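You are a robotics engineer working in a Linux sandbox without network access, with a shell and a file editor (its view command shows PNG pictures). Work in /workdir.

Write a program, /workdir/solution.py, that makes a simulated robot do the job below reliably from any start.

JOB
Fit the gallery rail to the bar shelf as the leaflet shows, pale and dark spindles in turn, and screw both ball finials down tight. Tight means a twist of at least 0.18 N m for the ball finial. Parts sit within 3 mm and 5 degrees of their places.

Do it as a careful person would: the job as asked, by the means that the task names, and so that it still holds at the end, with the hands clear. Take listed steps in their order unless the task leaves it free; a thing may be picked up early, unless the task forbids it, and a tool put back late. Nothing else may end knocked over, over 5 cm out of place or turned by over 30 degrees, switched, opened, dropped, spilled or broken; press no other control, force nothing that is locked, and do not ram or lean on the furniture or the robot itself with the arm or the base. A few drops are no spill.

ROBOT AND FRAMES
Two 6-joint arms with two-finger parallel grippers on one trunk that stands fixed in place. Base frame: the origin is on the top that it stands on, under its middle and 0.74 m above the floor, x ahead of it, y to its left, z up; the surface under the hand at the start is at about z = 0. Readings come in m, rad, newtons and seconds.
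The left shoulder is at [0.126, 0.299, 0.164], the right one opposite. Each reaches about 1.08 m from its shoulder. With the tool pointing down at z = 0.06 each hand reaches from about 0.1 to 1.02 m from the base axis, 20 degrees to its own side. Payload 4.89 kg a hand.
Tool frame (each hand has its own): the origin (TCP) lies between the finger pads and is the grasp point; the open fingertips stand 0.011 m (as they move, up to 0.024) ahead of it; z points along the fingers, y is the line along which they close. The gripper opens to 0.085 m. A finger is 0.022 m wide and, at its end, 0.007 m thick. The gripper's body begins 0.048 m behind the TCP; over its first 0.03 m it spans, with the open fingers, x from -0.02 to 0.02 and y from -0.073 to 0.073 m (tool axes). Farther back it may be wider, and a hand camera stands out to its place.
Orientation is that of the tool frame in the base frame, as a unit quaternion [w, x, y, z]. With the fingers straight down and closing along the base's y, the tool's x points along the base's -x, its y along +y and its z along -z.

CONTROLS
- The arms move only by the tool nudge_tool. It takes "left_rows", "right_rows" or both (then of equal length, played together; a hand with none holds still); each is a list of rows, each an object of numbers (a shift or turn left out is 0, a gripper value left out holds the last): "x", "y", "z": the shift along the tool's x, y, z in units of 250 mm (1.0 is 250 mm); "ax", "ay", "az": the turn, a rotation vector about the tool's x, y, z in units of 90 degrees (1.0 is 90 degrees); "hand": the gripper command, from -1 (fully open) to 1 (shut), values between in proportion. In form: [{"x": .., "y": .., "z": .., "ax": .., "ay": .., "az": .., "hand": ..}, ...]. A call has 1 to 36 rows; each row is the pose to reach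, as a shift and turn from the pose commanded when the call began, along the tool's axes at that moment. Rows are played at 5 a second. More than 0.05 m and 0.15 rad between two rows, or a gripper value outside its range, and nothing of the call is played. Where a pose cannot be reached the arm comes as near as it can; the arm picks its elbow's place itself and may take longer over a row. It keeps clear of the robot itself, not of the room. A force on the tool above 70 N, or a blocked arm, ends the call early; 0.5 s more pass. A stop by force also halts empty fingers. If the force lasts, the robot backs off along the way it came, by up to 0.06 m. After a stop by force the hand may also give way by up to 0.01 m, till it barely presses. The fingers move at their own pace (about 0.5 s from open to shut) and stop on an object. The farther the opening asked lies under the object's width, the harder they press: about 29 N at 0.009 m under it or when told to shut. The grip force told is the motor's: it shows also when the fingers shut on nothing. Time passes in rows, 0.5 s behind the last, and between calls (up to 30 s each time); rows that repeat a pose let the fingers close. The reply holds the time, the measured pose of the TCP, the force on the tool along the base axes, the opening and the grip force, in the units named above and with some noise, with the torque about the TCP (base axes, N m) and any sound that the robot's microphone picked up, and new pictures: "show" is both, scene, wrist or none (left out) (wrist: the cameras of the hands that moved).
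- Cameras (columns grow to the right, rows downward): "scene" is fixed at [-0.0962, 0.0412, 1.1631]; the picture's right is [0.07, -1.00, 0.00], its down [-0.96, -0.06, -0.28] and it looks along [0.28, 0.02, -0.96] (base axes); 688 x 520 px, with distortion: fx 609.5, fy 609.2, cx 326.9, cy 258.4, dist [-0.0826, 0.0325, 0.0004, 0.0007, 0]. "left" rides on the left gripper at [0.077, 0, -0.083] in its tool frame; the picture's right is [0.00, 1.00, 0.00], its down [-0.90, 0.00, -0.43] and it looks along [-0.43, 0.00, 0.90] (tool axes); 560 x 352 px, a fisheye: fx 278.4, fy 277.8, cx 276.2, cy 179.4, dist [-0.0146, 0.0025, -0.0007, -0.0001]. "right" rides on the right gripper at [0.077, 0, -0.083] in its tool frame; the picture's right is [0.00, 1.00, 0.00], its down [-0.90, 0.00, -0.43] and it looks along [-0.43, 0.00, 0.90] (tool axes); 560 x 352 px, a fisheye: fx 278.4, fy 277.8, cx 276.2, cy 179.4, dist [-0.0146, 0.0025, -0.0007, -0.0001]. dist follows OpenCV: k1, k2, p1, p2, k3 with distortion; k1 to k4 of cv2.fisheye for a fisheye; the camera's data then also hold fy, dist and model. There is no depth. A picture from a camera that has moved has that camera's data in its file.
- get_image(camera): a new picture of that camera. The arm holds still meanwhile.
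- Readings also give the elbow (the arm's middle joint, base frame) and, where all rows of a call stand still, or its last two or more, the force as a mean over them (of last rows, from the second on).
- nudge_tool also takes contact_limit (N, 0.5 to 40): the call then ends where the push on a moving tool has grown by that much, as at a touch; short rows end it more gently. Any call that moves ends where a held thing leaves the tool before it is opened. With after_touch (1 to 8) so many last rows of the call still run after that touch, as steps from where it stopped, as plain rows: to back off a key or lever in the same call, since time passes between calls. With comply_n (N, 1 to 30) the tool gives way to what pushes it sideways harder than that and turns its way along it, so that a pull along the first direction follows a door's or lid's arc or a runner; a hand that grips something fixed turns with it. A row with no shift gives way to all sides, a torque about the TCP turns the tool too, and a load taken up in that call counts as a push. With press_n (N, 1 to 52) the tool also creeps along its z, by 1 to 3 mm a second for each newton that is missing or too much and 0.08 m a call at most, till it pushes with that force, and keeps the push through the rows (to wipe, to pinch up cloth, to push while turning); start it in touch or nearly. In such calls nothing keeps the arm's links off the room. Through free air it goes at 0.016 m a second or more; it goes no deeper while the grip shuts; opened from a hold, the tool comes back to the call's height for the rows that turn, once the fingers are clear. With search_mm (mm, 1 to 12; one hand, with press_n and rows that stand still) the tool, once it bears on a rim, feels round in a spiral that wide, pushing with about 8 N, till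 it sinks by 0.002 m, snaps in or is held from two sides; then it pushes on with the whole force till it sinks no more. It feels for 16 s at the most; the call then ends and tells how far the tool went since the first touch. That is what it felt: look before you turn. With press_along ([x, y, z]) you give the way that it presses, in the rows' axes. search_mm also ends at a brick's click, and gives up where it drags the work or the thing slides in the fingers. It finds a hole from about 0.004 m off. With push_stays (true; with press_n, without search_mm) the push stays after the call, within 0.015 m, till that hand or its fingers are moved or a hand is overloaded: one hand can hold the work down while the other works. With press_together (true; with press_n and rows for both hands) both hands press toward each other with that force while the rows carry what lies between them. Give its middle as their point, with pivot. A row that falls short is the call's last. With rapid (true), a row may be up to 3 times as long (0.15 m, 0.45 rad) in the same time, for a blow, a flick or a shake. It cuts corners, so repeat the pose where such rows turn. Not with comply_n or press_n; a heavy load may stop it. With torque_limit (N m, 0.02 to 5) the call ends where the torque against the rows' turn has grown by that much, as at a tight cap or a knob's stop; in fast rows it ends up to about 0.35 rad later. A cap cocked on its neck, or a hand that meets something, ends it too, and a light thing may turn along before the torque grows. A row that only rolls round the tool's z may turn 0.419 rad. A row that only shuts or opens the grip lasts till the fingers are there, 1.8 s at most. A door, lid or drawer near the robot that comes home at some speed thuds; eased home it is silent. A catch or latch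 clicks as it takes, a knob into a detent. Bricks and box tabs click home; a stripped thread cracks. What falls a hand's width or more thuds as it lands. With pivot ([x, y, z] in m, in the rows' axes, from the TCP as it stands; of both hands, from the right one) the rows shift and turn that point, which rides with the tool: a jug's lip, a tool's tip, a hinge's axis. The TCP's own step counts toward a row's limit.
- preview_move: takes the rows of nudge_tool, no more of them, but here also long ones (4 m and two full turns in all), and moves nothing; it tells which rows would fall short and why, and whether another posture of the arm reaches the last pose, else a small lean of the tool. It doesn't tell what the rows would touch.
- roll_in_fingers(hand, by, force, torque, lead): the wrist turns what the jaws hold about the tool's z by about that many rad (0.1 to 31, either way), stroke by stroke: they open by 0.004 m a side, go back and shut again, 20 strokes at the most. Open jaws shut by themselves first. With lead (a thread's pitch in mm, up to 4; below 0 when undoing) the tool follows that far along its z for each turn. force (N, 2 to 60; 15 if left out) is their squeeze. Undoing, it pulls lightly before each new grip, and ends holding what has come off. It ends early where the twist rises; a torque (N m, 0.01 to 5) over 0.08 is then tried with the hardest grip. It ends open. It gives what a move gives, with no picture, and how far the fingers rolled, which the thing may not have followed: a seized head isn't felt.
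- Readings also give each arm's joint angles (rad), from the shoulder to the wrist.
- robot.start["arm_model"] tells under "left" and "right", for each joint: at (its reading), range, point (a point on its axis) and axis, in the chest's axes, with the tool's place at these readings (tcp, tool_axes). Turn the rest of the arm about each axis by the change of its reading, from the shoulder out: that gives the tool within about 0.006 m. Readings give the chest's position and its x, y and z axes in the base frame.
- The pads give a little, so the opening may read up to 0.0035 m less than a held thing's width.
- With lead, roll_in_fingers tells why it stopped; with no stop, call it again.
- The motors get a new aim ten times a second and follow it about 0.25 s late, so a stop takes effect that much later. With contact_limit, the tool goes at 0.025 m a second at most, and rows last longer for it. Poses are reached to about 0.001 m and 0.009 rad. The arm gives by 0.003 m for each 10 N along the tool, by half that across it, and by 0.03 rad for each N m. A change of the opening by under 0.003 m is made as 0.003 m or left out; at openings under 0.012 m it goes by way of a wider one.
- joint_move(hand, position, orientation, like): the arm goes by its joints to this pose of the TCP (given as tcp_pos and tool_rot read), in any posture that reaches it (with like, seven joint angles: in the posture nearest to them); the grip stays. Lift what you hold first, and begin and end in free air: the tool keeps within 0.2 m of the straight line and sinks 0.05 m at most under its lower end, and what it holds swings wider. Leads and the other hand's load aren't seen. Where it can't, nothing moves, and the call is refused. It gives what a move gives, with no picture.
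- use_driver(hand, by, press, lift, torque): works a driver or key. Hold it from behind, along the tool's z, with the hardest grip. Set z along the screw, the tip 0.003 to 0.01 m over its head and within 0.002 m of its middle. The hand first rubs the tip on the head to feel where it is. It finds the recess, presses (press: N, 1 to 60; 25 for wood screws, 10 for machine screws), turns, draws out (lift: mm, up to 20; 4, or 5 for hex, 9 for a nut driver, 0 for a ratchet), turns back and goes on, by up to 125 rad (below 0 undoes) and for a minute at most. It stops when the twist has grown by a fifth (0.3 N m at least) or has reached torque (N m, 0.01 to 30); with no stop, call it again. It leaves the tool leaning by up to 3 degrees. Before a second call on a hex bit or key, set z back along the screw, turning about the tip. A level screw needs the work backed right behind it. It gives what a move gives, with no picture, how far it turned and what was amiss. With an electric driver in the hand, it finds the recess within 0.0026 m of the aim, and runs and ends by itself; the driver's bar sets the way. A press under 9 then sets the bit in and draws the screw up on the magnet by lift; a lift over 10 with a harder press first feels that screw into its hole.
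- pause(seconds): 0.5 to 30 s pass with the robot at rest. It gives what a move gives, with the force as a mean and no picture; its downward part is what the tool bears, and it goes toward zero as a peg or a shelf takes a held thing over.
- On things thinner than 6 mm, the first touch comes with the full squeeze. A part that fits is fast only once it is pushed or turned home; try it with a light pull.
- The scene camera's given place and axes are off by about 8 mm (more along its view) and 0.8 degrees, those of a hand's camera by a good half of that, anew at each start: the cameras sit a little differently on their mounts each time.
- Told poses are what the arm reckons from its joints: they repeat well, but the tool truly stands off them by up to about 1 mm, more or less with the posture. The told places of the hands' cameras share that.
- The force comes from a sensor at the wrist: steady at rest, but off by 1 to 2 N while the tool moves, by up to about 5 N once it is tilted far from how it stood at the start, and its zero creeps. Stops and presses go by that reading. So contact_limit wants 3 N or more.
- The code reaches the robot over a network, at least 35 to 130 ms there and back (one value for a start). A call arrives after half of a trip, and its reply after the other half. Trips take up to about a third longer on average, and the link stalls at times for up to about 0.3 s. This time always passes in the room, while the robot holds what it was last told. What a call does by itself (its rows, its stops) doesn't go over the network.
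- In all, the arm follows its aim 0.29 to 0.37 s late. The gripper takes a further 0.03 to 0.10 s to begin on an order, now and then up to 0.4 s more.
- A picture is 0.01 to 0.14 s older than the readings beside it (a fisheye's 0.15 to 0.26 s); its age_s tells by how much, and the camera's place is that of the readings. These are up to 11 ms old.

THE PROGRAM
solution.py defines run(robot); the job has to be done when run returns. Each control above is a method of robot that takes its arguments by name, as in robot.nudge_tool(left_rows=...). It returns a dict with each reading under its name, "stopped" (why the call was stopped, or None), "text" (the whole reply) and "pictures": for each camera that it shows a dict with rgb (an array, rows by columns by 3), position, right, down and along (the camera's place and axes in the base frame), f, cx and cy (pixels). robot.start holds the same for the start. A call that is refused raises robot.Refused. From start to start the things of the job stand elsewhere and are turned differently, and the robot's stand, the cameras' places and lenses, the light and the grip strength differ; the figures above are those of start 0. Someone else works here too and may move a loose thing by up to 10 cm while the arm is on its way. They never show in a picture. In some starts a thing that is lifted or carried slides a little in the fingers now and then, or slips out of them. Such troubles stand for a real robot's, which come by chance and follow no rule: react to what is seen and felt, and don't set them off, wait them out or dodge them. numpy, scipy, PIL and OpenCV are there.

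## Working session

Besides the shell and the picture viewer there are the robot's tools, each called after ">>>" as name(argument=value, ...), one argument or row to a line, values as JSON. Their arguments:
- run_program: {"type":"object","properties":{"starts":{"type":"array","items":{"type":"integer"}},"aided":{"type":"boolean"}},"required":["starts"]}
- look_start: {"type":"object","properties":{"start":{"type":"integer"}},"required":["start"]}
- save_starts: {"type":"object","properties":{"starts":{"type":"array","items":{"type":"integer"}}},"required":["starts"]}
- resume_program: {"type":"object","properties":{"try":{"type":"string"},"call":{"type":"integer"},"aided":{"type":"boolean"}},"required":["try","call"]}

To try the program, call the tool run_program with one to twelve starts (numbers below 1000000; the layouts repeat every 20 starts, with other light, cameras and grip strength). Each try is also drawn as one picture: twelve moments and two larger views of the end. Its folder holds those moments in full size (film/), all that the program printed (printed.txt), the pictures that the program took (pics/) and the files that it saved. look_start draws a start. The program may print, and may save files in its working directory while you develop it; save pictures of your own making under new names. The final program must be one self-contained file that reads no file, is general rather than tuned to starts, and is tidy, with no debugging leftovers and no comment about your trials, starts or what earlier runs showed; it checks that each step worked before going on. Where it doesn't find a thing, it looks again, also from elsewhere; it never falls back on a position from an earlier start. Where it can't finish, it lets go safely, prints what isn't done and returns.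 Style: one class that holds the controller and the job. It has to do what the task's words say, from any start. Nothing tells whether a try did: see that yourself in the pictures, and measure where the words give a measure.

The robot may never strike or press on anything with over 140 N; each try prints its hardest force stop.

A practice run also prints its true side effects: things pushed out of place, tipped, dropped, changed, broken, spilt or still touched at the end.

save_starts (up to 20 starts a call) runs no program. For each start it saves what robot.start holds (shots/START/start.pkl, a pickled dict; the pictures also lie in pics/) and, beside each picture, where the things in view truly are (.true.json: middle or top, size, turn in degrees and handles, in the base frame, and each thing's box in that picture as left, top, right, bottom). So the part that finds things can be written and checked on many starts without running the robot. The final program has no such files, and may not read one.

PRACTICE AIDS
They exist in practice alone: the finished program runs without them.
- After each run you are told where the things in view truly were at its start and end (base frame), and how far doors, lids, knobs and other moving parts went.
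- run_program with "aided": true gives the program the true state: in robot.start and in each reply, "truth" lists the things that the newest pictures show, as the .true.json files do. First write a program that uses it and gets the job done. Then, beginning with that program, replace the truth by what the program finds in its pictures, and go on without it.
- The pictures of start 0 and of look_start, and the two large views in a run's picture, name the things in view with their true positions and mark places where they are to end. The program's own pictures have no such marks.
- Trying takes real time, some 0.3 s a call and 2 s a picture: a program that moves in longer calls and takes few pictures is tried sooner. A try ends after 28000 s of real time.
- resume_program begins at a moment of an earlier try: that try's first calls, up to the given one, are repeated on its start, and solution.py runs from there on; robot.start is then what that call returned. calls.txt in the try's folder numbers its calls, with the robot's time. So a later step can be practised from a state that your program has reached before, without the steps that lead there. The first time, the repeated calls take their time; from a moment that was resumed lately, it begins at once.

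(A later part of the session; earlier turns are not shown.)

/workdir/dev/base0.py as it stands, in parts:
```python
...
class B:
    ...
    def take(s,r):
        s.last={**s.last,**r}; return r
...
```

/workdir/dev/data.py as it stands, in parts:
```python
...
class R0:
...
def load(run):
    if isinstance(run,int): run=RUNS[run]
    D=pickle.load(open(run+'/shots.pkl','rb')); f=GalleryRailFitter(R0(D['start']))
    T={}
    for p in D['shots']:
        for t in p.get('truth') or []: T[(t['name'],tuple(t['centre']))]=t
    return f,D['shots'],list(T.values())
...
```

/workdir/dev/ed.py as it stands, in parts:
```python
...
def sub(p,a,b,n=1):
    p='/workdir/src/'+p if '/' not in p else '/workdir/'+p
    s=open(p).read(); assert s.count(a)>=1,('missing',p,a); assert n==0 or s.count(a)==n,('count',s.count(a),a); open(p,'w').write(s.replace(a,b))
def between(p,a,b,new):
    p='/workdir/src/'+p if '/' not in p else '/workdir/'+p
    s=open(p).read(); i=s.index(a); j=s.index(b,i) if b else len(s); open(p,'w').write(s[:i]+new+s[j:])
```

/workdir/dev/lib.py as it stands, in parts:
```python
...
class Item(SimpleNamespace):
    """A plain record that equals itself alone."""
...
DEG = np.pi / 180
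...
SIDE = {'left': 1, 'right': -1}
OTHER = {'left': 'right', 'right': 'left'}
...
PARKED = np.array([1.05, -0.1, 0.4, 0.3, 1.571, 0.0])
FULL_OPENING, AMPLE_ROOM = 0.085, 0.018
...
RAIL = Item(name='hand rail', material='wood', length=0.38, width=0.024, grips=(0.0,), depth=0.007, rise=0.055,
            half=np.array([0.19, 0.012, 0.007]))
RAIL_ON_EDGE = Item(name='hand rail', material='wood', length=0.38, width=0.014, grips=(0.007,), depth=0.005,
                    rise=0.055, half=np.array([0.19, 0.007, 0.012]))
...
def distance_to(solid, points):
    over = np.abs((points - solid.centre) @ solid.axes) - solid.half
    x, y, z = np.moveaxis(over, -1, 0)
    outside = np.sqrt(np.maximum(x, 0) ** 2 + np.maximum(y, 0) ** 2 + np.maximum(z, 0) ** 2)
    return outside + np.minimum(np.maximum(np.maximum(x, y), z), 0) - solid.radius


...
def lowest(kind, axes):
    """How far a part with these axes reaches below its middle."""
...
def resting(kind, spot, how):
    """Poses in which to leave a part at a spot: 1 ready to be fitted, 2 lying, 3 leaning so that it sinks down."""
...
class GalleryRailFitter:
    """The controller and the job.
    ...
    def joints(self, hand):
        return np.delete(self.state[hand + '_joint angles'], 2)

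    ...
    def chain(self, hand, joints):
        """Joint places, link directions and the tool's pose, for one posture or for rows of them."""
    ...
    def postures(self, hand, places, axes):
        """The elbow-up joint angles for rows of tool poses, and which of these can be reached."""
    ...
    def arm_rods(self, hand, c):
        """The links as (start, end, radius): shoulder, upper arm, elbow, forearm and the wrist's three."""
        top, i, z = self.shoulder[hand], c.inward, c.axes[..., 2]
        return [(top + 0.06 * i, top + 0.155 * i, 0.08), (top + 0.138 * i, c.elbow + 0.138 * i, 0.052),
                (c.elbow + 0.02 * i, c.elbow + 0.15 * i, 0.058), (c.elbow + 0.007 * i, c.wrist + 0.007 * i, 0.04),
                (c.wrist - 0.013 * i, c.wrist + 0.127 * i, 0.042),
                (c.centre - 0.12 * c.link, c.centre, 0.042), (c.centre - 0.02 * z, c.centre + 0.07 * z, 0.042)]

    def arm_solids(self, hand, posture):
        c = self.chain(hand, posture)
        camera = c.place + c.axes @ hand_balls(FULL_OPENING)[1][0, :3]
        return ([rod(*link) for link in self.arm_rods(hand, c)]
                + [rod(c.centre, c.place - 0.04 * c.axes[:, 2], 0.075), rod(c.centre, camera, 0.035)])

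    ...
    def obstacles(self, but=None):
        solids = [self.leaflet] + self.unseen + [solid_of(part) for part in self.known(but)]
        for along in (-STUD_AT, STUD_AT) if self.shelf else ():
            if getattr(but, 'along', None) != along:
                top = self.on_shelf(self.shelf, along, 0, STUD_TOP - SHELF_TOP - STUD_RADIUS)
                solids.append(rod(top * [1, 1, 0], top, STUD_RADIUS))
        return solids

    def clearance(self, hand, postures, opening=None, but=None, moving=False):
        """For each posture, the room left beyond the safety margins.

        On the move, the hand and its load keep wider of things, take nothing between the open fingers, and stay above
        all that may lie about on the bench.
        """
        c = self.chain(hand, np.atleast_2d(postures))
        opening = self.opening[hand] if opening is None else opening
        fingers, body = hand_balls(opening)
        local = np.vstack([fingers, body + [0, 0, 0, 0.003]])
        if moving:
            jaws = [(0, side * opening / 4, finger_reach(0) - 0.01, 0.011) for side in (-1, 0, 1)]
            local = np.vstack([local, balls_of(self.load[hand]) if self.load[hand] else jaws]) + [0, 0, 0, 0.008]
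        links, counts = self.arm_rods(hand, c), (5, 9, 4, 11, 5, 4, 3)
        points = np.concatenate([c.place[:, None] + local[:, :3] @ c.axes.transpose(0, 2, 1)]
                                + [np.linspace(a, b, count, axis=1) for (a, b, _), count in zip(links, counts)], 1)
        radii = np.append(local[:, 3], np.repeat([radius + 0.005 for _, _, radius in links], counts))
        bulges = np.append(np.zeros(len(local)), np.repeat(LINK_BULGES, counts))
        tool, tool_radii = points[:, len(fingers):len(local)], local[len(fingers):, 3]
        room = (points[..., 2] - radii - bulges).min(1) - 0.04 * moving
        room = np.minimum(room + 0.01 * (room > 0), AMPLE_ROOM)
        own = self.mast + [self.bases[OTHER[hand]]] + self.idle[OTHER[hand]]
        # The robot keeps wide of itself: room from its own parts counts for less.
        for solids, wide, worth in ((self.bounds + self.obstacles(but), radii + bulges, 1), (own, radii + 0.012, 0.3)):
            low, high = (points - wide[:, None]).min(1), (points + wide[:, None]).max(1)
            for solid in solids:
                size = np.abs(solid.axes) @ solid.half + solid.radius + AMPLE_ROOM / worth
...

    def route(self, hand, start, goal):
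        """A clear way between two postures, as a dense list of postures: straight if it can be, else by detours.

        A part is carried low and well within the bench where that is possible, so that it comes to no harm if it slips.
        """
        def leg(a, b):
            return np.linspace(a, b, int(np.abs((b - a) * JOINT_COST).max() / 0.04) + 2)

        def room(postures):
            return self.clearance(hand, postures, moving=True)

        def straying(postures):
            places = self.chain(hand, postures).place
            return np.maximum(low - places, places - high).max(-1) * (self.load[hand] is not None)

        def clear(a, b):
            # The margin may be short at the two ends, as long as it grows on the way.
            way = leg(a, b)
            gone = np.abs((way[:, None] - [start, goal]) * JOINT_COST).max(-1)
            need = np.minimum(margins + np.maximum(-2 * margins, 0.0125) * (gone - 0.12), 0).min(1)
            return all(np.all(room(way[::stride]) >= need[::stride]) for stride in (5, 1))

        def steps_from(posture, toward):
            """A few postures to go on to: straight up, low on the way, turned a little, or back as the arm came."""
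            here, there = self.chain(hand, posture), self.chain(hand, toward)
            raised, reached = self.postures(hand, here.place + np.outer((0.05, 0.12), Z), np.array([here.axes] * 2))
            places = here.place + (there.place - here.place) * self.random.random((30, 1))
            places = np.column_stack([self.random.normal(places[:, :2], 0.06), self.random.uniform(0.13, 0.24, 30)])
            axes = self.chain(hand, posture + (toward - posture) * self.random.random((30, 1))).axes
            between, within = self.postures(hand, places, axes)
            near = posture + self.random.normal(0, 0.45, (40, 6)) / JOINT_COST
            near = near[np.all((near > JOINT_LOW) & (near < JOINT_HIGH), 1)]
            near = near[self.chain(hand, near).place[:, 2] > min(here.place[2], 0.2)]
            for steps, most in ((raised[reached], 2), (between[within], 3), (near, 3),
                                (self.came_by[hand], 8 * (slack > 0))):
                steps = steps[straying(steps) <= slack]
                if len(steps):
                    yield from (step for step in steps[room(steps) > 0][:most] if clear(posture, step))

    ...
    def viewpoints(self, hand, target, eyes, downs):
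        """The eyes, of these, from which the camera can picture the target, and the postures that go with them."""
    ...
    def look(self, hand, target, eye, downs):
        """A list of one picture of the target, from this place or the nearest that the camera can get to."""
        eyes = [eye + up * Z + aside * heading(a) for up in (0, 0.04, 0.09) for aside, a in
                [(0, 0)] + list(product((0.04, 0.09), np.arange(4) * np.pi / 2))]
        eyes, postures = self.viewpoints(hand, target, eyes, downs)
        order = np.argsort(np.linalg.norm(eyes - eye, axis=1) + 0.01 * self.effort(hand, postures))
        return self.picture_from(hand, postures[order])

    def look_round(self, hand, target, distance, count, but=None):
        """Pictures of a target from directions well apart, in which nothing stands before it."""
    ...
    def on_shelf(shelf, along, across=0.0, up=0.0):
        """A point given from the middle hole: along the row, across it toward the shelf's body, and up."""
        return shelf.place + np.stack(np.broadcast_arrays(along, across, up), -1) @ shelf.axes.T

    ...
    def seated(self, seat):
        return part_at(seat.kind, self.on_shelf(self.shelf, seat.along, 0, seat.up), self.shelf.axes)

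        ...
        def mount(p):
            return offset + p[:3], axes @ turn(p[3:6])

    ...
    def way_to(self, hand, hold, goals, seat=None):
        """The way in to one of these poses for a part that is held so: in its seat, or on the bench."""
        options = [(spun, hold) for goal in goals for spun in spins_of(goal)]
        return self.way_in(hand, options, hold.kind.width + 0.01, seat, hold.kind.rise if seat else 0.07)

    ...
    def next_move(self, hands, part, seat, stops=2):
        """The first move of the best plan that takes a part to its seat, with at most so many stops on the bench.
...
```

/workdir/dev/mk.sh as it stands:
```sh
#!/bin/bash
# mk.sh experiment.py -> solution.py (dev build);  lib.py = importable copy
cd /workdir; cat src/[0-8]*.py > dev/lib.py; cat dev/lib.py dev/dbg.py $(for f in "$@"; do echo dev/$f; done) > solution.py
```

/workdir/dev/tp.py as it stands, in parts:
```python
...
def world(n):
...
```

>>> run_program(
  starts=[511,600,601,602,604,605,607,609,612,614,616,617],
  aided=true,
)

```text
start 511: the program ran to its end; ended at 22 s after 7 calls; force stops 0; side effects: none; picture: runs/036_start511/film.png
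truly, at the start (base frame, m): bar shelf middle [0.199, 0.089, 0.06], turned -94.0 degrees; pale spindle middle [0.192, 0.497, 0.053], turned -87.0 degrees; dark spindle middle [0.252, 0.5, 0.053], turned -87.0 degrees; pale spindle middle [0.195, 0.447, 0.053], turned -87.0 degrees; dark spindle middle [0.255, 0.45, 0.053], turned -87.0 degrees; pale spindle middle [0.198, 0.397, 0.053], turned -87.0 degrees; dark spindle middle [0.258, 0.4, 0.053], turned -87.0 degrees; pale spindle middle [0.201, 0.347, 0.053], turned -87.0 degrees; end post middle [0.252, -0.213, 0.039], turned 73.0 degrees; end post middle [0.206, -0.279, 0.039], turned -112.0 degrees; hand rail middle [0.351, 0.382, 0.021], turned -93.0 degrees; ball finial middle [0.15, -0.148, 0.015], turned 118.0 degrees; ball finial middle [0.14, -0.233, 0.017], turned 161.0 degrees; spindle block middle [0.227, 0.424, 0.011], turned -87.0 degrees; rail rest middle [0.351, 0.382, 0.007], turned -93.0 degrees; gallery rail leaflet middle [0.503, -0.287, 0.133], turned -89.0 degrees
truly, at the end (base frame, m): bar shelf middle [0.199, 0.089, 0.06], turned -94.0 degrees; pale spindle middle [0.192, 0.497, 0.053], turned -87.0 degrees; dark spindle middle [0.252, 0.5, 0.053], turned -87.0 degrees; pale spindle middle [0.195, 0.447, 0.053], turned -87.0 degrees; dark spindle middle [0.255, 0.45, 0.053], turned -87.0 degrees; pale spindle middle [0.198, 0.397, 0.053], turned -87.0 degrees; dark spindle middle [0.258, 0.4, 0.053], turned -87.0 degrees; pale spindle middle [0.201, 0.347, 0.053], turned -87.0 degrees; end post middle [0.252, -0.213, 0.039], turned 73.0 degrees; end post middle [0.206, -0.279, 0.039], turned -112.0 degrees; hand rail middle [0.351, 0.382, 0.021], turned -93.0 degrees; ball finial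 middle [0.15, -0.148, 0.015], turned 118.0 degrees; ball finial middle [0.14, -0.233, 0.017], turned 161.0 degrees; gallery rail leaflet middle [0.503, -0.287, 0.133], turned -89.0 degrees
Stopped: the right arm could not be parked. Not done: pale spindle, pale spindle, pale spindle, pale spindle, dark spindle, dark spindle, dark spindle, end post, end post, hand rail, ball finial, ball finial.
The hand stays over the bench: the left arm could not be parked.

start 600: the program ran to its end; ended at 23 s after 7 calls; force stops 0; side effects: none; picture: runs/036_start600/film.png
truly, at the start (base frame, m): bar shelf middle [0.251, 0.053, 0.06], turned -94.0 degrees; pale spindle middle [0.19, 0.49, 0.053], turned -90.0 degrees; dark spindle middle [0.25, 0.49, 0.053], turned -90.0 degrees; pale spindle middle [0.19, 0.44, 0.053], turned -90.0 degrees; dark spindle middle [0.25, 0.44, 0.053], turned -90.0 degrees; pale spindle middle [0.19, 0.39, 0.053], turned -90.0 degrees; dark spindle middle [0.25, 0.39, 0.053], turned -90.0 degrees; pale spindle middle [0.19, 0.34, 0.053], turned -90.0 degrees; end post middle [0.212, -0.265, 0.039], turned 110.0 degrees; end post middle [0.248, -0.212, 0.039], turned -115.0 degrees; hand rail middle [0.387, 0.366, 0.017], turned -100.0 degrees; ball finial middle [0.18, -0.155, 0.022], turned 64.0 degrees; ball finial middle [0.139, -0.274, 0.017], turned -156.0 degrees; rail rest middle [0.348, 0.372, 0.007], turned -82.0 degrees; spindle block middle [0.22, 0.415, 0.011], turned -90.0 degrees; gallery rail leaflet middle [0.507, -0.291, 0.133], turned -87.0 degrees
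truly, at the end (base frame, m): bar shelf middle [0.251, 0.053, 0.06], turned -94.0 degrees; pale spindle middle [0.19, 0.49, 0.053], turned -90.0 degrees; dark spindle middle [0.25, 0.49, 0.053], turned -90.0 degrees; pale spindle middle [0.19, 0.44, 0.053], turned -90.0 degrees; dark spindle middle [0.25, 0.44, 0.053], turned -90.0 degrees; pale spindle middle [0.19, 0.39, 0.053], turned -90.0 degrees; dark spindle middle [0.25, 0.39, 0.053], turned -90.0 degrees; pale spindle middle [0.19, 0.34, 0.053], turned -90.0 degrees; end post middle [0.212, -0.265, 0.039], turned 110.0 degrees; end post middle [0.248, -0.212, 0.039], turned -115.0 degrees; hand rail middle [0.387, 0.366, 0.017], turned -100.0 degrees; ball finial middle [0.18, -0.155, 0.022], turned 64.0 degrees; ball finial middle [0.139, -0.274, 0.017], turned -156.0 degrees; gallery rail leaflet middle [0.507, -0.291, 0.133], turned -87.0 degrees
Stopped: the right arm could not be parked. Not done: pale spindle, pale spindle, pale spindle, pale spindle, dark spindle, dark spindle, dark spindle, end post, end post, hand rail, ball finial, ball finial.
The hand stays over the bench: the left arm could not be parked.

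start 601: the program ran to its end; ended at 23 s after 7 calls; force stops 0; side effects: none; picture: runs/036_start601/film.png
truly, at the start (base frame, m): bar shelf middle [0.221, 0.035, 0.06], turned -91.0 degrees; pale spindle middle [0.24, 0.44, 0.053], turned -90.0 degrees; dark spindle middle [0.3, 0.44, 0.053], turned -90.0 degrees; pale spindle middle [0.24, 0.39, 0.053], turned -90.0 degrees; dark spindle middle [0.3, 0.39, 0.053], turned -90.0 degrees; pale spindle middle [0.24, 0.34, 0.053], turned -90.0 degrees; dark spindle middle [0.3, 0.34, 0.053], turned -90.0 degrees; pale spindle middle [0.24, 0.29, 0.053], turned -90.0 degrees; end post middle [0.326, -0.253, 0.039], turned 171.0 degrees; end post middle [0.223, -0.191, 0.039], turned -77.0 degrees; hand rail middle [0.426, 0.419, 0.015], turned 81.0 degrees; ball finial middle [0.276, -0.198, 0.022], turned -133.0 degrees; ball finial middle [0.266, -0.366, 0.013], turned -108.0 degrees; rail rest middle [0.394, 0.368, 0.007], turned -88.0 degrees; gallery rail leaflet middle [0.566, -0.35, 0.133], turned -89.0 degrees; spindle block middle [0.27, 0.365, 0.011], turned -90.0 degrees
truly, at the end (base frame, m): bar shelf middle [0.221, 0.035, 0.06], turned -91.0 degrees; pale spindle middle [0.24, 0.44, 0.053], turned -90.0 degrees; dark spindle middle [0.3, 0.44, 0.053], turned -90.0 degrees; pale spindle middle [0.24, 0.39, 0.053], turned -90.0 degrees; dark spindle middle [0.3, 0.39, 0.053], turned -90.0 degrees; pale spindle middle [0.24, 0.34, 0.053], turned -90.0 degrees; dark spindle middle [0.3, 0.34, 0.053], turned -90.0 degrees; pale spindle middle [0.24, 0.29, 0.053], turned -90.0 degrees; end post middle [0.326, -0.253, 0.039], turned 171.0 degrees; end post middle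 [0.223, -0.191, 0.039], turned -77.0 degrees; hand rail middle [0.426, 0.419, 0.015], turned 81.0 degrees; ball finial middle [0.276, -0.198, 0.022], turned -133.0 degrees; ball finial middle [0.266, -0.366, 0.013], turned -108.0 degrees; gallery rail leaflet middle [0.566, -0.35, 0.133], turned -89.0 degrees
Stopped: the right arm could not be parked. Not done: pale spindle, pale spindle, pale spindle, pale spindle, dark spindle, dark spindle, dark spindle, end post, end post, hand rail, ball finial, ball finial.
The hand stays over the bench: the left arm could not be parked.

start 602: the program ran to its end; ended at 22 s after 7 calls; force stops 0; side effects: none; picture: runs/036_start602/film.png
truly, at the start (base frame, m): bar shelf middle [0.182, 0.046, 0.06], turned -93.0 degrees; dark spindle middle [0.269, 0.449, 0.053], turned -93.0 degrees; pale spindle middle [0.206, 0.403, 0.053], turned -93.0 degrees; dark spindle middle [0.266, 0.399, 0.053], turned -93.0 degrees; pale spindle middle [0.203, 0.353, 0.053], turned -93.0 degrees; dark spindle middle [0.263, 0.349, 0.053], turned -93.0 degrees; pale spindle middle [0.2, 0.303, 0.053], turned -93.0 degrees; end post middle [0.317, -0.32, 0.011], turned -98.0 degrees; end post middle [0.147, -0.319, 0.03], turned -116.0 degrees; hand rail middle [0.354, 0.383, 0.021], turned -90.0 degrees; ball finial middle [0.147, -0.173, 0.013], turned 118.0 degrees; ball finial middle [0.243, -0.174, 0.017], turned 107.0 degrees; rail rest middle [0.354, 0.383, 0.007], turned -90.0 degrees; gallery rail leaflet middle [0.508, -0.335, 0.133], turned -94.0 degrees; spindle block middle [0.235, 0.376, 0.011], turned -93.0 degrees
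truly, at the end (base frame, m): bar shelf middle [0.182, 0.046, 0.06], turned -93.0 degrees; pale spindle middle [0.209, 0.453, 0.053], turned -93.0 degrees; dark spindle middle [0.269, 0.449, 0.053], turned -93.0 degrees; pale spindle middle [0.206, 0.403, 0.053], turned -93.0 degrees; dark spindle middle [0.266, 0.399, 0.053], turned -93.0 degrees; pale spindle middle [0.203, 0.353, 0.053], turned -93.0 degrees; dark spindle middle [0.263, 0.349, 0.053], turned -93.0 degrees; pale spindle middle [0.2, 0.303, 0.053], turned -93.0 degrees; end post middle [0.317, -0.32, 0.011], turned -98.0 degrees; end post middle [0.147, -0.319, 0.03], turned -116.0 degrees; hand rail middle [0.354, 0.383, 0.021], turned -90.0 degrees; ball finial middle [0.147, -0.173, 0.013], turned 118.0 degrees; ball finial middle [0.243, -0.174, 0.017], turned 107.0 degrees; gallery rail leaflet middle [0.508, -0.335, 0.133], turned -94.0 degrees; net curtain middle [0.541, 0.629, 0.67], its own corners [[0.422, 0.64, 0.17], [0.641, 0.635, 0.163], [0.663, 0.631, 1.163], [0.44, 0.628, 1.17]], 1% lying open
Stopped: the right arm could not be parked. Not done: pale spindle, pale spindle, pale spindle, pale spindle, dark spindle, dark spindle, dark spindle, end post, end post, hand rail, ball finial, ball finial.
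The hand stays over the bench: the left arm could not be parked.

start 604: the program ran to its end; ended at 23 s after 7 calls; force stops 0; side effects: none; picture: runs/036_start604/film.png
truly, at the start (base frame, m): bar shelf middle [0.168, 0.087, 0.06], turned -97.0 degrees; pale spindle middle [0.189, 0.492, 0.053], turned -88.0 degrees; dark spindle middle [0.249, 0.494, 0.053], turned -88.0 degrees; pale spindle middle [0.191, 0.442, 0.053], turned -88.0 degrees; dark spindle middle [0.251, 0.444, 0.053], turned -88.0 degrees; pale spindle middle [0.193, 0.392, 0.053], turned -88.0 degrees; dark spindle middle [0.253, 0.394, 0.053], turned -88.0 degrees; pale spindle middle [0.195, 0.342, 0.053], turned -88.0 degrees; end post middle [0.29, -0.29, 0.03], turned -153.0 degrees; end post middle [0.256, -0.19, 0.039], turned 26.0 degrees; hand rail middle [0.325, 0.378, 0.012], turned -88.0 degrees; ball finial middle [0.176, -0.211, 0.022], turned -95.0 degrees; ball finial middle [0.129, -0.237, 0.013], turned 161.0 degrees; gallery rail leaflet middle [0.505, -0.295, 0.133], turned -90.0 degrees; rail rest middle [0.369, 0.383, 0.007], turned -88.0 degrees; spindle block middle [0.222, 0.418, 0.011], turned -88.0 degrees
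truly, at the end (base frame, m): bar shelf middle [0.168, 0.087, 0.06], turned -97.0 degrees; pale spindle middle [0.189, 0.492, 0.053], turned -88.0 degrees; dark spindle middle [0.249, 0.494, 0.053], turned -88.0 degrees; pale spindle middle [0.191, 0.442, 0.053], turned -88.0 degrees; dark spindle middle [0.251, 0.444, 0.053], turned -88.0 degrees; pale spindle middle [0.193, 0.392, 0.053], turned -88.0 degrees; dark spindle middle [0.253, 0.394, 0.053], turned -88.0 degrees; pale spindle middle [0.195, 0.342, 0.053], turned -88.0 degrees; end post middle [0.29, -0.29, 0.03], turned -153.0 degrees; end post middle [0.256, -0.19, 0.039], turned 26.0 degrees; hand rail middle [0.325, 0.378, 0.012], turned -88.0 degrees; ball finial middle [0.176, -0.211, 0.022], turned -95.0 degrees; ball finial middle [0.129, -0.237, 0.013], turned 161.0 degrees; gallery rail leaflet middle [0.505, -0.295, 0.133], turned -90.0 degrees
Stopped: the right arm could not be parked. Not done: pale spindle, pale spindle, pale spindle, pale spindle, dark spindle, dark spindle, dark spindle, end post, end post, hand rail, ball finial, ball finial.
The hand stays over the bench: the left arm could not be parked.

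start 605: the program ran to its end; ended at 23 s after 7 calls; force stops 0; side effects: none; picture: runs/036_start605/film.png
truly, at the start (base frame, m): bar shelf middle [0.188, 0.096, 0.06], turned -92.0 degrees; pale spindle middle [0.208, 0.503, 0.053], turned -95.0 degrees; dark spindle middle [0.268, 0.498, 0.053], turned -95.0 degrees; pale spindle middle [0.204, 0.453, 0.053], turned -95.0 degrees; dark spindle middle [0.263, 0.448, 0.053], turned -95.0 degrees; pale spindle middle [0.199, 0.403, 0.053], turned -95.0 degrees; dark spindle middle [0.259, 0.398, 0.053], turned -95.0 degrees; pale spindle middle [0.195, 0.353, 0.053], turned -95.0 degrees; end post middle [0.307, -0.118, 0.011], turned -24.0 degrees; end post middle [0.245, -0.322, 0.013], turned -169.0 degrees; hand rail middle [0.371, 0.475, 0.021], turned 79.0 degrees; ball finial middle [0.166, -0.168, 0.022], turned -67.0 degrees; ball finial middle [0.152, -0.288, 0.015], turned -114.0 degrees; gallery rail leaflet middle [0.508, -0.274, 0.133], turned -93.0 degrees; rail rest middle [0.348, 0.388, 0.007], turned -91.0 degrees; spindle block middle [0.231, 0.425, 0.011], turned -95.0 degrees
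truly, at the end (base frame, m): bar shelf middle [0.188, 0.096, 0.06], turned -92.0 degrees; pale spindle middle [0.208, 0.503, 0.053], turned -95.0 degrees; dark spindle middle [0.268, 0.498, 0.053], turned -95.0 degrees; pale spindle middle [0.204, 0.453, 0.053], turned -95.0 degrees; dark spindle middle [0.263, 0.448, 0.053], turned -95.0 degrees; pale spindle middle [0.199, 0.403, 0.053], turned -95.0 degrees; dark spindle middle [0.259, 0.398, 0.053], turned -95.0 degrees; pale spindle middle [0.195, 0.353, 0.053], turned -95.0 degrees; end post middle [0.307, -0.118, 0.011], turned -24.0 degrees; end post middle [0.245, -0.322, 0.013], turned -169.0 degrees; hand rail middle [0.371, 0.475, 0.021], turned 79.0 degrees; ball finial middle [0.166, -0.168, 0.022], turned -67.0 degrees; ball finial middle [0.152, -0.288, 0.015], turned -114.0 degrees; gallery rail leaflet middle [0.508, -0.274, 0.133], turned -93.0 degrees
Stopped: the right arm could not be parked. Not done: pale spindle, pale spindle, pale spindle, pale spindle, dark spindle, dark spindle, dark spindle, end post, end post, hand rail, ball finial, ball finial.
The hand stays over the bench: the left arm could not be parked.

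start 607: the program ran to its end; ended at 21 s after 7 calls; force stops 0; side effects: none; picture: runs/036_start607/film.png
truly, at the start (base frame, m): bar shelf middle [0.165, 0.094, 0.06], turned 95.0 degrees; pale spindle middle [0.209, 0.503, 0.053], turned -93.0 degrees; dark spindle middle [0.269, 0.5, 0.053], turned -93.0 degrees; pale spindle middle [0.206, 0.453, 0.053], turned -93.0 degrees; dark spindle middle [0.266, 0.45, 0.053], turned -93.0 degrees; pale spindle middle [0.204, 0.403, 0.053], turned -93.0 degrees; dark spindle middle [0.264, 0.4, 0.053], turned -93.0 degrees; pale spindle middle [0.201, 0.353, 0.053], turned -93.0 degrees; end post middle [0.318, -0.155, 0.011], turned -92.0 degrees; end post middle [0.256, -0.219, 0.039], turned 54.0 degrees; hand rail middle [0.394, 0.392, 0.012], turned -88.0 degrees; ball finial middle [0.175, -0.191, 0.022], turned -47.0 degrees; ball finial middle [0.145, -0.284, 0.013], turned 85.0 degrees; rail rest middle [0.344, 0.322, 0.007], turned -92.0 degrees; spindle block middle [0.235, 0.426, 0.011], turned -93.0 degrees; gallery rail leaflet middle [0.508, -0.276, 0.133], turned -93.0 degrees
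truly, at the end (base frame, m): bar shelf middle [0.165, 0.094, 0.06], turned 95.0 degrees; pale spindle middle [0.209, 0.503, 0.053], turned -93.0 degrees; dark spindle middle [0.269, 0.5, 0.053], turned -93.0 degrees; pale spindle middle [0.206, 0.453, 0.053], turned -93.0 degrees; dark spindle middle [0.266, 0.45, 0.053], turned -93.0 degrees; pale spindle middle [0.204, 0.403, 0.053], turned -93.0 degrees; dark spindle middle [0.264, 0.4, 0.053], turned -93.0 degrees; pale spindle middle [0.201, 0.353, 0.053], turned -93.0 degrees; end post middle [0.318, -0.155, 0.011], turned -92.0 degrees; end post middle [0.256, -0.219, 0.039], turned 54.0 degrees; hand rail middle [0.394, 0.392, 0.012], turned -88.0 degrees; ball finial middle [0.175, -0.191, 0.022], turned -47.0 degrees; ball finial middle [0.145, -0.284, 0.013], turned 85.0 degrees; gallery rail leaflet middle [0.508, -0.276, 0.133], turned -93.0 degrees
Stopped: the right arm could not be parked. Not done: pale spindle, pale spindle, pale spindle, pale spindle, dark spindle, dark spindle, dark spindle, end post, end post, hand rail, ball finial, ball finial.
The hand stays over the bench: the left arm could not be parked.

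start 609: the program ran to its end; ended at 23 s after 7 calls; force stops 0; side effects: none; picture: runs/036_start609/film.png
truly, at the start (base frame, m): bar shelf middle [0.205, 0.094, 0.06], turned -88.0 degrees; dark spindle middle [0.25, 0.44, 0.053], turned -90.0 degrees; dark spindle middle [0.25, 0.39, 0.053], turned -90.0 degrees; pale spindle middle [0.19, 0.34, 0.053], turned -90.0 degrees; end post middle [0.27, -0.18, 0.039], turned 9.0 degrees; end post middle [0.259, -0.267, 0.039], turned -94.0 degrees; hand rail middle [0.381, 0.412, 0.021], turned -86.0 degrees; ball finial middle [0.171, -0.155, 0.022], turned 130.0 degrees; ball finial middle [0.293, -0.143, 0.017], turned -11.0 degrees; gallery rail leaflet middle [0.503, -0.275, 0.133], turned -92.0 degrees; rail rest middle [0.381, 0.412, 0.007], turned -86.0 degrees; peg board middle [0.215, -0.209, 0.012], turned -86.0 degrees
truly, at the end (base frame, m): bar shelf middle [0.205, 0.094, 0.06], turned -88.0 degrees; pale spindle middle [0.19, 0.49, 0.053], turned -90.0 degrees; dark spindle middle [0.25, 0.49, 0.053], turned -90.0 degrees; pale spindle middle [0.19, 0.44, 0.053], turned -90.0 degrees; dark spindle middle [0.25, 0.44, 0.053], turned -90.0 degrees; pale spindle middle [0.19, 0.39, 0.053], turned -90.0 degrees; dark spindle middle [0.25, 0.39, 0.053], turned -90.0 degrees; pale spindle middle [0.19, 0.34, 0.053], turned -90.0 degrees; end post middle [0.27, -0.18, 0.039], turned 9.0 degrees; end post middle [0.259, -0.267, 0.039], turned -94.0 degrees; hand rail middle [0.381, 0.412, 0.021], turned -86.0 degrees; ball finial middle [0.171, -0.155, 0.022], turned 130.0 degrees; ball finial middle [0.293, -0.143, 0.017], turned -11.0 degrees; gallery rail leaflet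 middle [0.503, -0.275, 0.133], turned -92.0 degrees
Stopped: the right arm could not be parked. Not done: pale spindle, pale spindle, pale spindle, pale spindle, dark spindle, dark spindle, dark spindle, end post, end post, hand rail, ball finial, ball finial.
The hand stays over the bench: the left arm could not be parked.

start 612: the program ran to its end; ended at 23 s after 7 calls; force stops 0; side effects: none; picture: runs/036_start612/film.png
truly, at the start (base frame, m): bar shelf middle [0.208, 0.044, 0.06], turned -89.0 degrees; pale spindle middle [0.249, 0.462, 0.053], turned -90.0 degrees; dark spindle middle [0.309, 0.462, 0.053], turned -90.0 degrees; pale spindle middle [0.249, 0.412, 0.053], turned -90.0 degrees; dark spindle middle [0.309, 0.412, 0.053], turned -90.0 degrees; pale spindle middle [0.249, 0.362, 0.053], turned -90.0 degrees; dark spindle middle [0.309, 0.362, 0.053], turned -90.0 degrees; pale spindle middle [0.249, 0.312, 0.053], turned -90.0 degrees; end post middle [0.214, -0.246, 0.039], turned 21.0 degrees; end post middle [0.342, -0.24, 0.03], turned 159.0 degrees; hand rail middle [0.432, 0.436, 0.021], turned -103.0 degrees; ball finial middle [0.184, -0.192, 0.013], turned 171.0 degrees; ball finial middle [0.214, -0.341, 0.015], turned -131.0 degrees; gallery rail leaflet middle [0.561, -0.247, 0.133], turned -92.0 degrees; street window outer sliding window middle [0.318, 0.761, 0.655], slid to 0.0 (shut 0.0, open 0.55); net curtain middle [0.591, 0.629, 0.67], its own corners [[0.472, 0.639, 0.17], [0.691, 0.637, 0.164], [0.713, 0.631, 1.163], [0.49, 0.628, 1.17]], 1% lying open
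truly, at the end (base frame, m): bar shelf middle [0.208, 0.044, 0.06], turned -89.0 degrees; pale spindle middle [0.249, 0.462, 0.053], turned -90.0 degrees; dark spindle middle [0.309, 0.462, 0.053], turned -90.0 degrees; pale spindle middle [0.249, 0.412, 0.053], turned -90.0 degrees; dark spindle middle [0.309, 0.412, 0.053], turned -90.0 degrees; pale spindle middle [0.249, 0.362, 0.053], turned -90.0 degrees; dark spindle middle [0.309, 0.362, 0.053], turned -90.0 degrees; pale spindle middle [0.249, 0.312, 0.053], turned -90.0 degrees; end post middle [0.214, -0.246, 0.039], turned 21.0 degrees; end post middle [0.342, -0.24, 0.03], turned 159.0 degrees; hand rail middle [0.432, 0.436, 0.021], turned -103.0 degrees; ball finial middle [0.184, -0.192, 0.013], turned 171.0 degrees; ball finial middle [0.214, -0.341, 0.015], turned -131.0 degrees; gallery rail leaflet middle [0.561, -0.247, 0.133], turned -92.0 degrees
truly, parts that move: street window outer sliding window slides from 0 (shut) to 550 (open) mm: 0 at the start, 0 to 0 on the way, 0 at the end
Stopped: the right arm could not be parked. Not done: pale spindle, pale spindle, pale spindle, pale spindle, dark spindle, dark spindle, dark spindle, end post, end post, hand rail, ball finial, ball finial.
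The hand stays over the bench: the left arm could not be parked.

start 614: the program ran to its end; ended at 23 s after 7 calls; force stops 0; side effects: none; picture: runs/036_start614/film.png
truly, at the start (base frame, m): bar shelf middle [0.197, 0.098, 0.06], turned -96.0 degrees; pale spindle middle [0.193, 0.499, 0.053], turned -88.0 degrees; dark spindle middle [0.253, 0.501, 0.053], turned -88.0 degrees; pale spindle middle [0.195, 0.449, 0.053], turned -88.0 degrees; dark spindle middle [0.255, 0.451, 0.053], turned -88.0 degrees; pale spindle middle [0.197, 0.399, 0.053], turned -88.0 degrees; dark spindle middle [0.257, 0.401, 0.053], turned -88.0 degrees; pale spindle middle [0.199, 0.349, 0.053], turned -88.0 degrees; end post middle [0.148, -0.158, 0.03], turned -64.0 degrees; end post middle [0.118, -0.247, 0.011], turned 84.0 degrees; hand rail middle [0.366, 0.362, 0.021], turned -98.0 degrees; ball finial middle [0.19, -0.175, 0.026], turned -90.0 degrees; ball finial middle [0.312, -0.171, 0.013], turned 94.0 degrees; spindle block middle [0.226, 0.425, 0.011], turned -88.0 degrees; rail rest middle [0.366, 0.362, 0.007], turned -98.0 degrees; gallery rail leaflet middle [0.509, -0.296, 0.133], turned -88.0 degrees
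truly, at the end (base frame, m): bar shelf middle [0.197, 0.098, 0.06], turned -96.0 degrees; pale spindle middle [0.193, 0.499, 0.053], turned -88.0 degrees; dark spindle middle [0.253, 0.501, 0.053], turned -88.0 degrees; pale spindle middle [0.195, 0.449, 0.053], turned -88.0 degrees; dark spindle middle [0.255, 0.451, 0.053], turned -88.0 degrees; pale spindle middle [0.197, 0.399, 0.053], turned -88.0 degrees; dark spindle middle [0.257, 0.401, 0.053], turned -88.0 degrees; pale spindle middle [0.199, 0.349, 0.053], turned -88.0 degrees; end post middle [0.148, -0.158, 0.03], turned -64.0 degrees; end post middle [0.118, -0.247, 0.011], turned 84.0 degrees; hand rail middle [0.366, 0.362, 0.021], turned -98.0 degrees; ball finial middle [0.19, -0.175, 0.026], turned -90.0 degrees; ball finial middle [0.312, -0.171, 0.013], turned 94.0 degrees; gallery rail leaflet middle [0.509, -0.296, 0.133], turned -88.0 degrees
Stopped: the right arm could not be parked. Not done: pale spindle, pale spindle, pale spindle, pale spindle, dark spindle, dark spindle, dark spindle, end post, end post, hand rail, ball finial, ball finial.
The hand stays over the bench: the left arm could not be parked.

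start 616: the program ran to its end; ended at 23 s after 7 calls; force stops 0; side effects: none; picture: runs/036_start616/film.png
truly, at the start (base frame, m): bar shelf middle [0.212, 0.057, 0.06], turned -104.0 degrees; pale spindle middle [0.206, 0.499, 0.053], turned -93.0 degrees; dark spindle middle [0.266, 0.497, 0.053], turned -93.0 degrees; pale spindle middle [0.204, 0.45, 0.053], turned -93.0 degrees; dark spindle middle [0.264, 0.447, 0.053], turned -93.0 degrees; pale spindle middle [0.202, 0.4, 0.053], turned -93.0 degrees; dark spindle middle [0.262, 0.397, 0.053], turned -93.0 degrees; pale spindle middle [0.199, 0.35, 0.053], turned -93.0 degrees; end post middle [0.221, -0.207, 0.039], turned -173.0 degrees; end post middle [0.185, -0.299, 0.03], turned -111.0 degrees; hand rail middle [0.379, 0.363, 0.017], turned 84.0 degrees; ball finial middle [0.197, -0.157, 0.022], turned -27.0 degrees; ball finial middle [0.088, -0.212, 0.013], turned -23.0 degrees; rail rest middle [0.356, 0.374, 0.007], turned -84.0 degrees; spindle block middle [0.233, 0.423, 0.011], turned -93.0 degrees; gallery rail leaflet middle [0.502, -0.299, 0.133], turned -92.0 degrees
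truly, at the end (base frame, m): bar shelf middle [0.212, 0.057, 0.06], turned -104.0 degrees; pale spindle middle [0.206, 0.499, 0.053], turned -93.0 degrees; dark spindle middle [0.266, 0.497, 0.053], turned -93.0 degrees; pale spindle middle [0.204, 0.45, 0.053], turned -93.0 degrees; dark spindle middle [0.264, 0.447, 0.053], turned -93.0 degrees; pale spindle middle [0.202, 0.4, 0.053], turned -93.0 degrees; dark spindle middle [0.262, 0.397, 0.053], turned -93.0 degrees; pale spindle middle [0.199, 0.35, 0.053], turned -93.0 degrees; end post middle [0.221, -0.207, 0.039], turned -173.0 degrees; end post middle [0.185, -0.299, 0.03], turned -111.0 degrees; hand rail middle [0.379, 0.363, 0.017], turned 84.0 degrees; ball finial middle [0.197, -0.157, 0.022], turned -27.0 degrees; ball finial middle [0.088, -0.212, 0.013], turned -23.0 degrees; gallery rail leaflet middle [0.502, -0.299, 0.133], turned -92.0 degrees
Stopped: the right arm could not be parked. Not done: pale spindle, pale spindle, pale spindle, pale spindle, dark spindle, dark spindle, dark spindle, end post, end post, hand rail, ball finial, ball finial.
The hand stays over the bench: the left arm could not be parked.

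start 617: the program ran to its end; ended at 22 s after 7 calls; force stops 0; side effects: none; picture: runs/036_start617/film.png
truly, at the start (base frame, m): bar shelf middle [0.225, 0.047, 0.06], turned -89.0 degrees; pale spindle middle [0.24, 0.44, 0.053], turned -90.0 degrees; dark spindle middle [0.3, 0.44, 0.053], turned -90.0 degrees; pale spindle middle [0.24, 0.39, 0.053], turned -90.0 degrees; dark spindle middle [0.3, 0.39, 0.053], turned -90.0 degrees; pale spindle middle [0.24, 0.34, 0.053], turned -90.0 degrees; dark spindle middle [0.3, 0.34, 0.053], turned -90.0 degrees; pale spindle middle [0.24, 0.29, 0.053], turned -90.0 degrees; end post middle [0.327, -0.193, 0.039], turned 103.0 degrees; end post middle [0.367, -0.275, 0.011], turned -90.0 degrees; hand rail middle [0.435, 0.338, 0.02], turned -109.0 degrees; ball finial middle [0.24, -0.164, 0.016], turned 90.0 degrees; ball finial middle [0.274, -0.367, 0.013], turned -119.0 degrees; gallery rail leaflet middle [0.548, -0.309, 0.133], turned -88.0 degrees; rail rest middle [0.416, 0.319, 0.007], turned -95.0 degrees; net curtain middle [0.591, 0.629, 0.67], its own corners [[0.472, 0.64, 0.17], [0.691, 0.635, 0.163], [0.713, 0.631, 1.163], [0.49, 0.628, 1.17]], 1% lying open
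truly, at the end (base frame, m): bar shelf middle [0.225, 0.047, 0.06], turned -89.0 degrees; pale spindle middle [0.24, 0.44, 0.053], turned -90.0 degrees; dark spindle middle [0.3, 0.44, 0.053], turned -90.0 degrees; pale spindle middle [0.24, 0.39, 0.053], turned -90.0 degrees; dark spindle middle [0.3, 0.39, 0.053], turned -90.0 degrees; pale spindle middle [0.24, 0.34, 0.053], turned -90.0 degrees; dark spindle middle [0.3, 0.34, 0.053], turned -90.0 degrees; pale spindle middle [0.24, 0.29, 0.053], turned -90.0 degrees; end post middle [0.327, -0.193, 0.039], turned 103.0 degrees; end post middle [0.367, -0.275, 0.011], turned -90.0 degrees; hand rail middle [0.435, 0.338, 0.02], turned -109.0 degrees; ball finial middle [0.24, -0.164, 0.016], turned 90.0 degrees; ball finial middle [0.274, -0.367, 0.013], turned -119.0 degrees; gallery rail leaflet middle [0.548, -0.309, 0.133], turned -88.0 degrees; rail rest middle [0.416, 0.319, 0.007], turned -95.0 degrees
Stopped: the right arm could not be parked. Not done: pale spindle, pale spindle, pale spindle, pale spindle, dark spindle, dark spindle, dark spindle, end post, end post, hand rail, ball finial, ball finial.
The hand stays over the bench: the left arm could not be parked.
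```

```bash
cd /workdir; cut -c1-330 runs/036_start600/log.txt | head -12; cut -c1-300 runs/036_start600/allcalls.txt | head -4;  cut -c1-200 runs/035_start7/allcalls.txt | head -4; sed -n 8,18p src/20_class.py
```

```text
[2 6 #0] NOT ARRIVED right [60.2 -5.7 22.9 17.2 90.   0. ] [  2.5 -17.4  89.3  71.9  89.8   2.5] ['head pan, tilt: [0.283, 1.14]']
[2 6 #0] NOT ARRIVED right [60.2 -5.7 22.9 17.2 90.   0. ] [  2.5 -17.4  89.3  71.9  89.8   2.5] ['head pan, tilt: [0.283, 1.14]']
[4 12 #0] NOT ARRIVED right [60.2 -5.7 22.9 17.2 90.   0. ] [  2.6 -17.3  89.2  71.9  90.    2.7] ['head pan, tilt: [0.283, 1.14]']
[4 12 #0] NOT ARRIVED right [60.2 -5.7 22.9 17.2 90.   0. ] [  2.6 -17.3  89.2  71.9  90.    2.7] ['head pan, tilt: [0.283, 1.14]']
[6 18 #0] NOT ARRIVED right [60.2 -5.7 22.9 17.2 90.   0. ] [  2.6 -17.4  89.3  71.9  90.    2.7] ['head pan, tilt: [0.283, 1.14]']
[6 18 #0] NOT ARRIVED right [60.2 -5.7 22.9 17.2 90.   0. ] [  2.6 -17.4  89.3  71.9  90.    2.7] ['head pan, tilt: [0.283, 1.14]']
[7 23 #0] NOT ARRIVED left [60.2 -5.7 22.9 17.2 90.   0. ] [  2.7 -17.2  89.1  71.9  90.    2.7] ['head pan, tilt: [0.283, 1.14]']
[7 23 #0] NOT ARRIVED left [60.2 -5.7 22.9 17.2 90.   0. ] [  2.7 -17.2  89.1  71.9  90.    2.7] ['head pan, tilt: [0.283, 1.14]']
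[7 23 #0] END [('p', 0, False), ('p', 0, False), ('p', 0, False), ('p', 0, False), ('d', 0, False), ('d', 0, False), ('d', 0, False), ('e', 0, False), ('e', 0, False), ('h', 0, False), ('b', 0, False), ('b', 0, False)]
[7 23 #0] real 67.1622
1 2.6 nudge_tool left 9 {} [399.7 269.7 449.9] [-0.3  0.1  0.4] [ 0. -1. -1.] 0.0852 [  2.8 -17.3  89.1  71.9  90.2   2.9] None ['head pan, tilt: [0.283, 1.14]']
2 5.5 nudge_tool right 11 {} [ 399.  -270.   449.3] [ 0.   0.8 -0.4] [-14.   0.   0.] 0.0852 [  2.5 -17.4  89.3  71.9  89.8   2.5] None ['head pan, tilt: [0.283, 1.14]']
3 10.7 nudge_tool left 4 {} [400.2 270.  449.9] [ 0.2 -0.1 -0.6] [ 3.  6. -3.] 0.0852 [  2.7 -17.3  89.1  71.9  90.    2.7] None ['head pan, tilt: [0.283, 1.14]']
4 12.2 nudge_tool right 4 {} [ 399.4 -269.9  449.6] [-0.3  0.5 -0.6] [-8. -3.  1.] 0.0852 [  2.6 -17.3  89.2  71.9  90.    2.7] None ['head pan, tilt: [0.283, 1.14]']
1 2.3 nudge_tool left 8 {} [399.4 269.8 449.9] [-0.3  0.2 -0.6] [-4. -4. -3.] 0.0851 [  2.8 -17.3  89.2  72.   90.2   2.8] None ['head pan, tilt: [0.094, 1.124]']
2 5.7 nudge_tool right 13 {} [ 399.4 -270.   449.9] [0.4 0.  0.4] [-1.  7.  0.] 0.0851 [  2.5 -17.4  89.2  71.9  89.7   2.5] None ['head pan, tilt: [0.094, 1.124]']
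3 13.6 nudge_tool right 36 {} [ 148.2 -153.1  669.3] [-0.5  0.   0. ] [ 0. -7. -1.] 0.0851 [43.2 -9.5 42.8 33.7 89.9  0.6] None ['head pan, tilt: [0.094, 1.124]']
4 15.6 nudge_tool right 7 {} [  30.5 -203.5  719.2] [-0.4 -0.3 -0.9] [ 5. -5. -1.] 0.0851 [59.7 -6.1 23.3 17.4 89.8 -0.7] None ['head pan, tilt: [0.094, 1.124]']

    def __init__(self, robot):
        self.robot = robot
        self.state = dict(robot.start)
        self.random = np.random.default_rng(0)
        self.aim = {hand: self.pose(hand) for hand in SIDE}
        self.opening = dict.fromkeys(SIDE, FULL_OPENING)
        self.load = dict.fromkeys(SIDE)
        self.came_by = dict.fromkeys(SIDE, PARKED[None])
        self.shoulder, self.told_mount = {}, {}
        for hand in SIDE:
```

```bash
cd /workdir/dev && python - <<'E'
from ed import *
F='20_class.py'
sub(F,'''    def clearance(self, hand, postures, opening=None, but=None, moving=False):
        """For each posture, the room left beyond the safety margins.
''','''    def clearance(self, hand, postures, opening=None, but=None, moving=False):
        return self.rooms(hand, postures, opening, but, moving).min(1)

    def rooms(self, hand, postures, opening=None, but=None, moving=False):
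        """For each posture, the room left beyond the safety margins: round the hand, and round the arm.
''')
between(F,"        tool, tool_radii = points[:, len(fingers)","    def route(",'''        room = points[..., 2] - radii - bulges - 0.04 * moving
        room = np.minimum(room + 0.01 * (room > 0), AMPLE_ROOM)
        own = self.mast + [self.bases[OTHER[hand]]] + self.idle[OTHER[hand]]
        # The robot keeps wide of itself: room from its own parts counts for less.
        for solids, wide, worth in ((self.bounds + self.obstacles(but), radii + bulges, 1), (own, radii + 0.012, 0.3)):
            low, high = (points - wide[:, None]).min(1), (points + wide[:, None]).max(1)
            for solid in solids:
                size = np.abs(solid.axes) @ solid.half + solid.radius + AMPLE_ROOM / worth
                near = np.all((low < solid.centre + size) & (high > solid.centre - size), 1)
                if near.any():
                    gap = distance_to(solid, points[near]) - wide
                    room[near] = np.minimum(room[near], np.minimum(gap, gap * worth))
        tool, tool_radii = points[:, len(fingers):len(local)], local[len(fingers):, 3]
        gaps = [room[:, :len(local)], distance_to(self.bases[hand], tool) - tool_radii - 0.015]
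        for a, b, radius in links[:5]:
            along = (b - a)[:, None]
            t = np.clip(((tool - a[:, None]) * along).sum(-1) / (along ** 2).sum(-1), 0, 1)
            gaps.append(np.linalg.norm(tool - a[:, None] - t[..., None] * along, axis=-1) - tool_radii - radius - 0.017)
        return np.column_stack([np.hstack(gaps).min(1), room[:, len(local):].min(1)])

''')
sub(F,'''            return self.clearance(hand, postures, moving=True)

        def straying''','''            return self.rooms(hand, postures, moving=True)

        def straying''')
sub(F,'''            # The margin may be short at the two ends, as long as it grows on the way.
''','''            # A margin may be short at the two ends, as long as it grows on the way: the hand's has to do so soon.
''')
sub(F,".max(-1)\n            need = np.minimum(margins + np.maximum(-2 * margins, 0.0125)",".max(-1, keepdims=True)\n            need = np.minimum(margins + np.maximum(margins * (-2, 0), 0.0125)")
sub(F,"steps[room(steps) > 0][:most]","steps[room(steps).min(1) > 0][:most]")
E
./mk.sh job.py; python final.py
cat > t19.py <<'E'
# every travel of the logged runs' start-up, and routes between logged postures, old vs new
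from tp import *
import lib,lib_old,glob,re
for n in (0,):
    w=world(n); f=lib.GalleryRailFitter(R0(w.robot.start)); q=np.array([2.6,-17.3,89.2,71.9,90,2.6])*DEG
    f.idle['left']=f.arm_solids('left',q); print(len(f.route('right',q,PARKED)),f.rooms('right',q,moving=True))
    f.idle['left']=f.arm_solids('left',PARKED); eyes,P=f.viewpoints('left',np.array([.21,.05,.034]),[np.array([.24,.05,.42])],[X,-X]); print(P/DEG,[len(f.route('left',q,p)) for p in P])
# whole kinematic job: looks, picks, carries
def kin(n):
    f=world(n); f.hand='right'; bad=[]; t0=time.time(); tot=[0]
    def travel(hand,q,settle=0,opening=None):
        if q is not PARKED and np.abs(f.joints(OTHER[hand])-PARKED).max()>.1: travel(OTHER[hand],PARKED)
        if q is not PARKED: f.hand=hand
        if opening is not None: f.opening[hand]=max(opening,f.opening[hand])
        r=f.route(hand,f.joints(hand),q)
        if r is None: bad.append((seat.kind.name,hand,f.load[hand] is not None,np.round(f.rooms(hand,[f.joints(hand),q],moving=True)*1000).tolist())); return False
        if opening is not None: f.opening[hand]=opening
        tot[0]+=len(r); f.state[hand+'_joint angles']=np.insert(q,2,0); return True
    f.travel=travel
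    def shoot(h):
        c=f.chain(h,f.joints(h)); return Item(eye=c.place+c.axes@f.mount[h][0])
    f.shoot=shoot
    def put(h,p,a): f.state[h+'_joint angles']=np.insert(f.postures(h,p,a)[0],2,0)
    for seat in f.seats:
        for it in range(4):
            part=min([p for p in f.loose if p.kind is seat.kind],key=lambda p:(p is not f.set_aside,-round(p.axes[2,2],1),np.linalg.norm(p.middle-f.seated(seat).middle)))
            m=f.next_move(SIDE,part,seat); h=m.hand; f.look_round(h,part.middle,.22 if part.kind is RAIL else .15,3,part)
            travel(h,m.take.above,2,m.take.opening); f.loose.remove(part); f.load[h]=m.take.hold; f.opening[h]=part.kind.width
            put(h,m.take.place+Z*max(0.07-part.middle[2]+lowest(part.kind,part.axes),0.035),m.take.axes)
            w=f.way_to(h,f.load[h],[m.goal],m.seat); travel(h,w.above); f.load[h]=None; f.opening[h]+=.01
            put(h,w.place+Z*(.05 if m.seat else .07),w.axes)
            if m.seat: break
            g=m.goal
            if g.kind is RAIL_ON_EDGE: g=resting(RAIL,g.middle,1)[0]
            f.loose.append(g); f.set_aside=g
        seat.filled=True
        f.look(h,f.on_shelf(f.shelf,seat.along,0,.03),f.on_shelf(f.shelf,seat.along/2,.1,.2),[X,-X])
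    print(n,tot[0],'%.0fs'%(time.time()-t0),bad,flush=True)
for n in sys.argv[1:]: kin(int(n))
E
(timeout 570 python t19.py 0 1 2 3 4 5 6 7 8 9 > /tmp/a.txt & timeout 570 python t19.py 10 11 12 13 14 15 16 17 18 19 > /tmp/b.txt; wait; cut -c1-400 /tmp/a.txt; tail -n +3 /tmp/b.txt | cut -c1-400)
```

```text
unused: ['run', '__init__']
long: []
1940 lines
52 [[ 0.018  -0.0237]]
[] []
0 4187 15s []
1 3489 10s []
2 3522 10s []
3 3701 12s []
4 3996 10s []
5 4268 17s []
6 4058 17s []
7 4100 11s []
8 3265 11s []
9 3277 9s []
10 3533 9s []
11 3552 13s []
12 3946 18s []
13 3748 13s []
14 3482 11s []
15 3498 10s []
16 3844 14s []
17 3903 17s []
18 3615 12s []
19 3773 15s []
```

```bash
cd /workdir/dev && python - <<'E'
from data import *
import lib,lib_old
st=load(0)[0].robot.start
o=lib_old.GalleryRailFitter(R0(st)); f=lib.GalleryRailFitter(R0(st))
e,P=o.viewpoints('left',np.array([.21,.05,.034]),[np.array([.24,.05,.42])],[X,-X]); print(P/DEG,f.rooms('left',P,moving=True)); print(f.arm_rods('left',f.chain('left',P[0]))[:4])
f.picture_from=lambda h,p: print(p[0]/DEG, f.chain(h,p[0]).place+f.chain(h,p[0]).axes@f.mount[h][0])
f.look('left',np.array([.21,.05,.034]),np.array([.24,.05,.42]),[X,-X])
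E
```

```text
[[  58.1298  -18.959   111.1343   98.1803   99.5709 -122.4588]] [[0.018  0.0014]]
[(array([0.009 , 0.3883, 0.164 ]), array([-0.0716,  0.3382,  0.164 ]), 0.08), (array([-0.0572,  0.3471,  0.164 ]), array([-0.1301,  0.4644,  0.5659]), 0.052), (array([-0.0299,  0.5267,  0.5659]), array([-0.1403,  0.4581,  0.5659]), 0.058), (array([-0.0188,  0.5336,  0.5659]), array([0.188 , 0.2009, 0.5511]), 0.04)]
[38.0502 -8.3673 99.6962 80.0306 81.2689 37.0997] [0.2  0.05 0.42]
```

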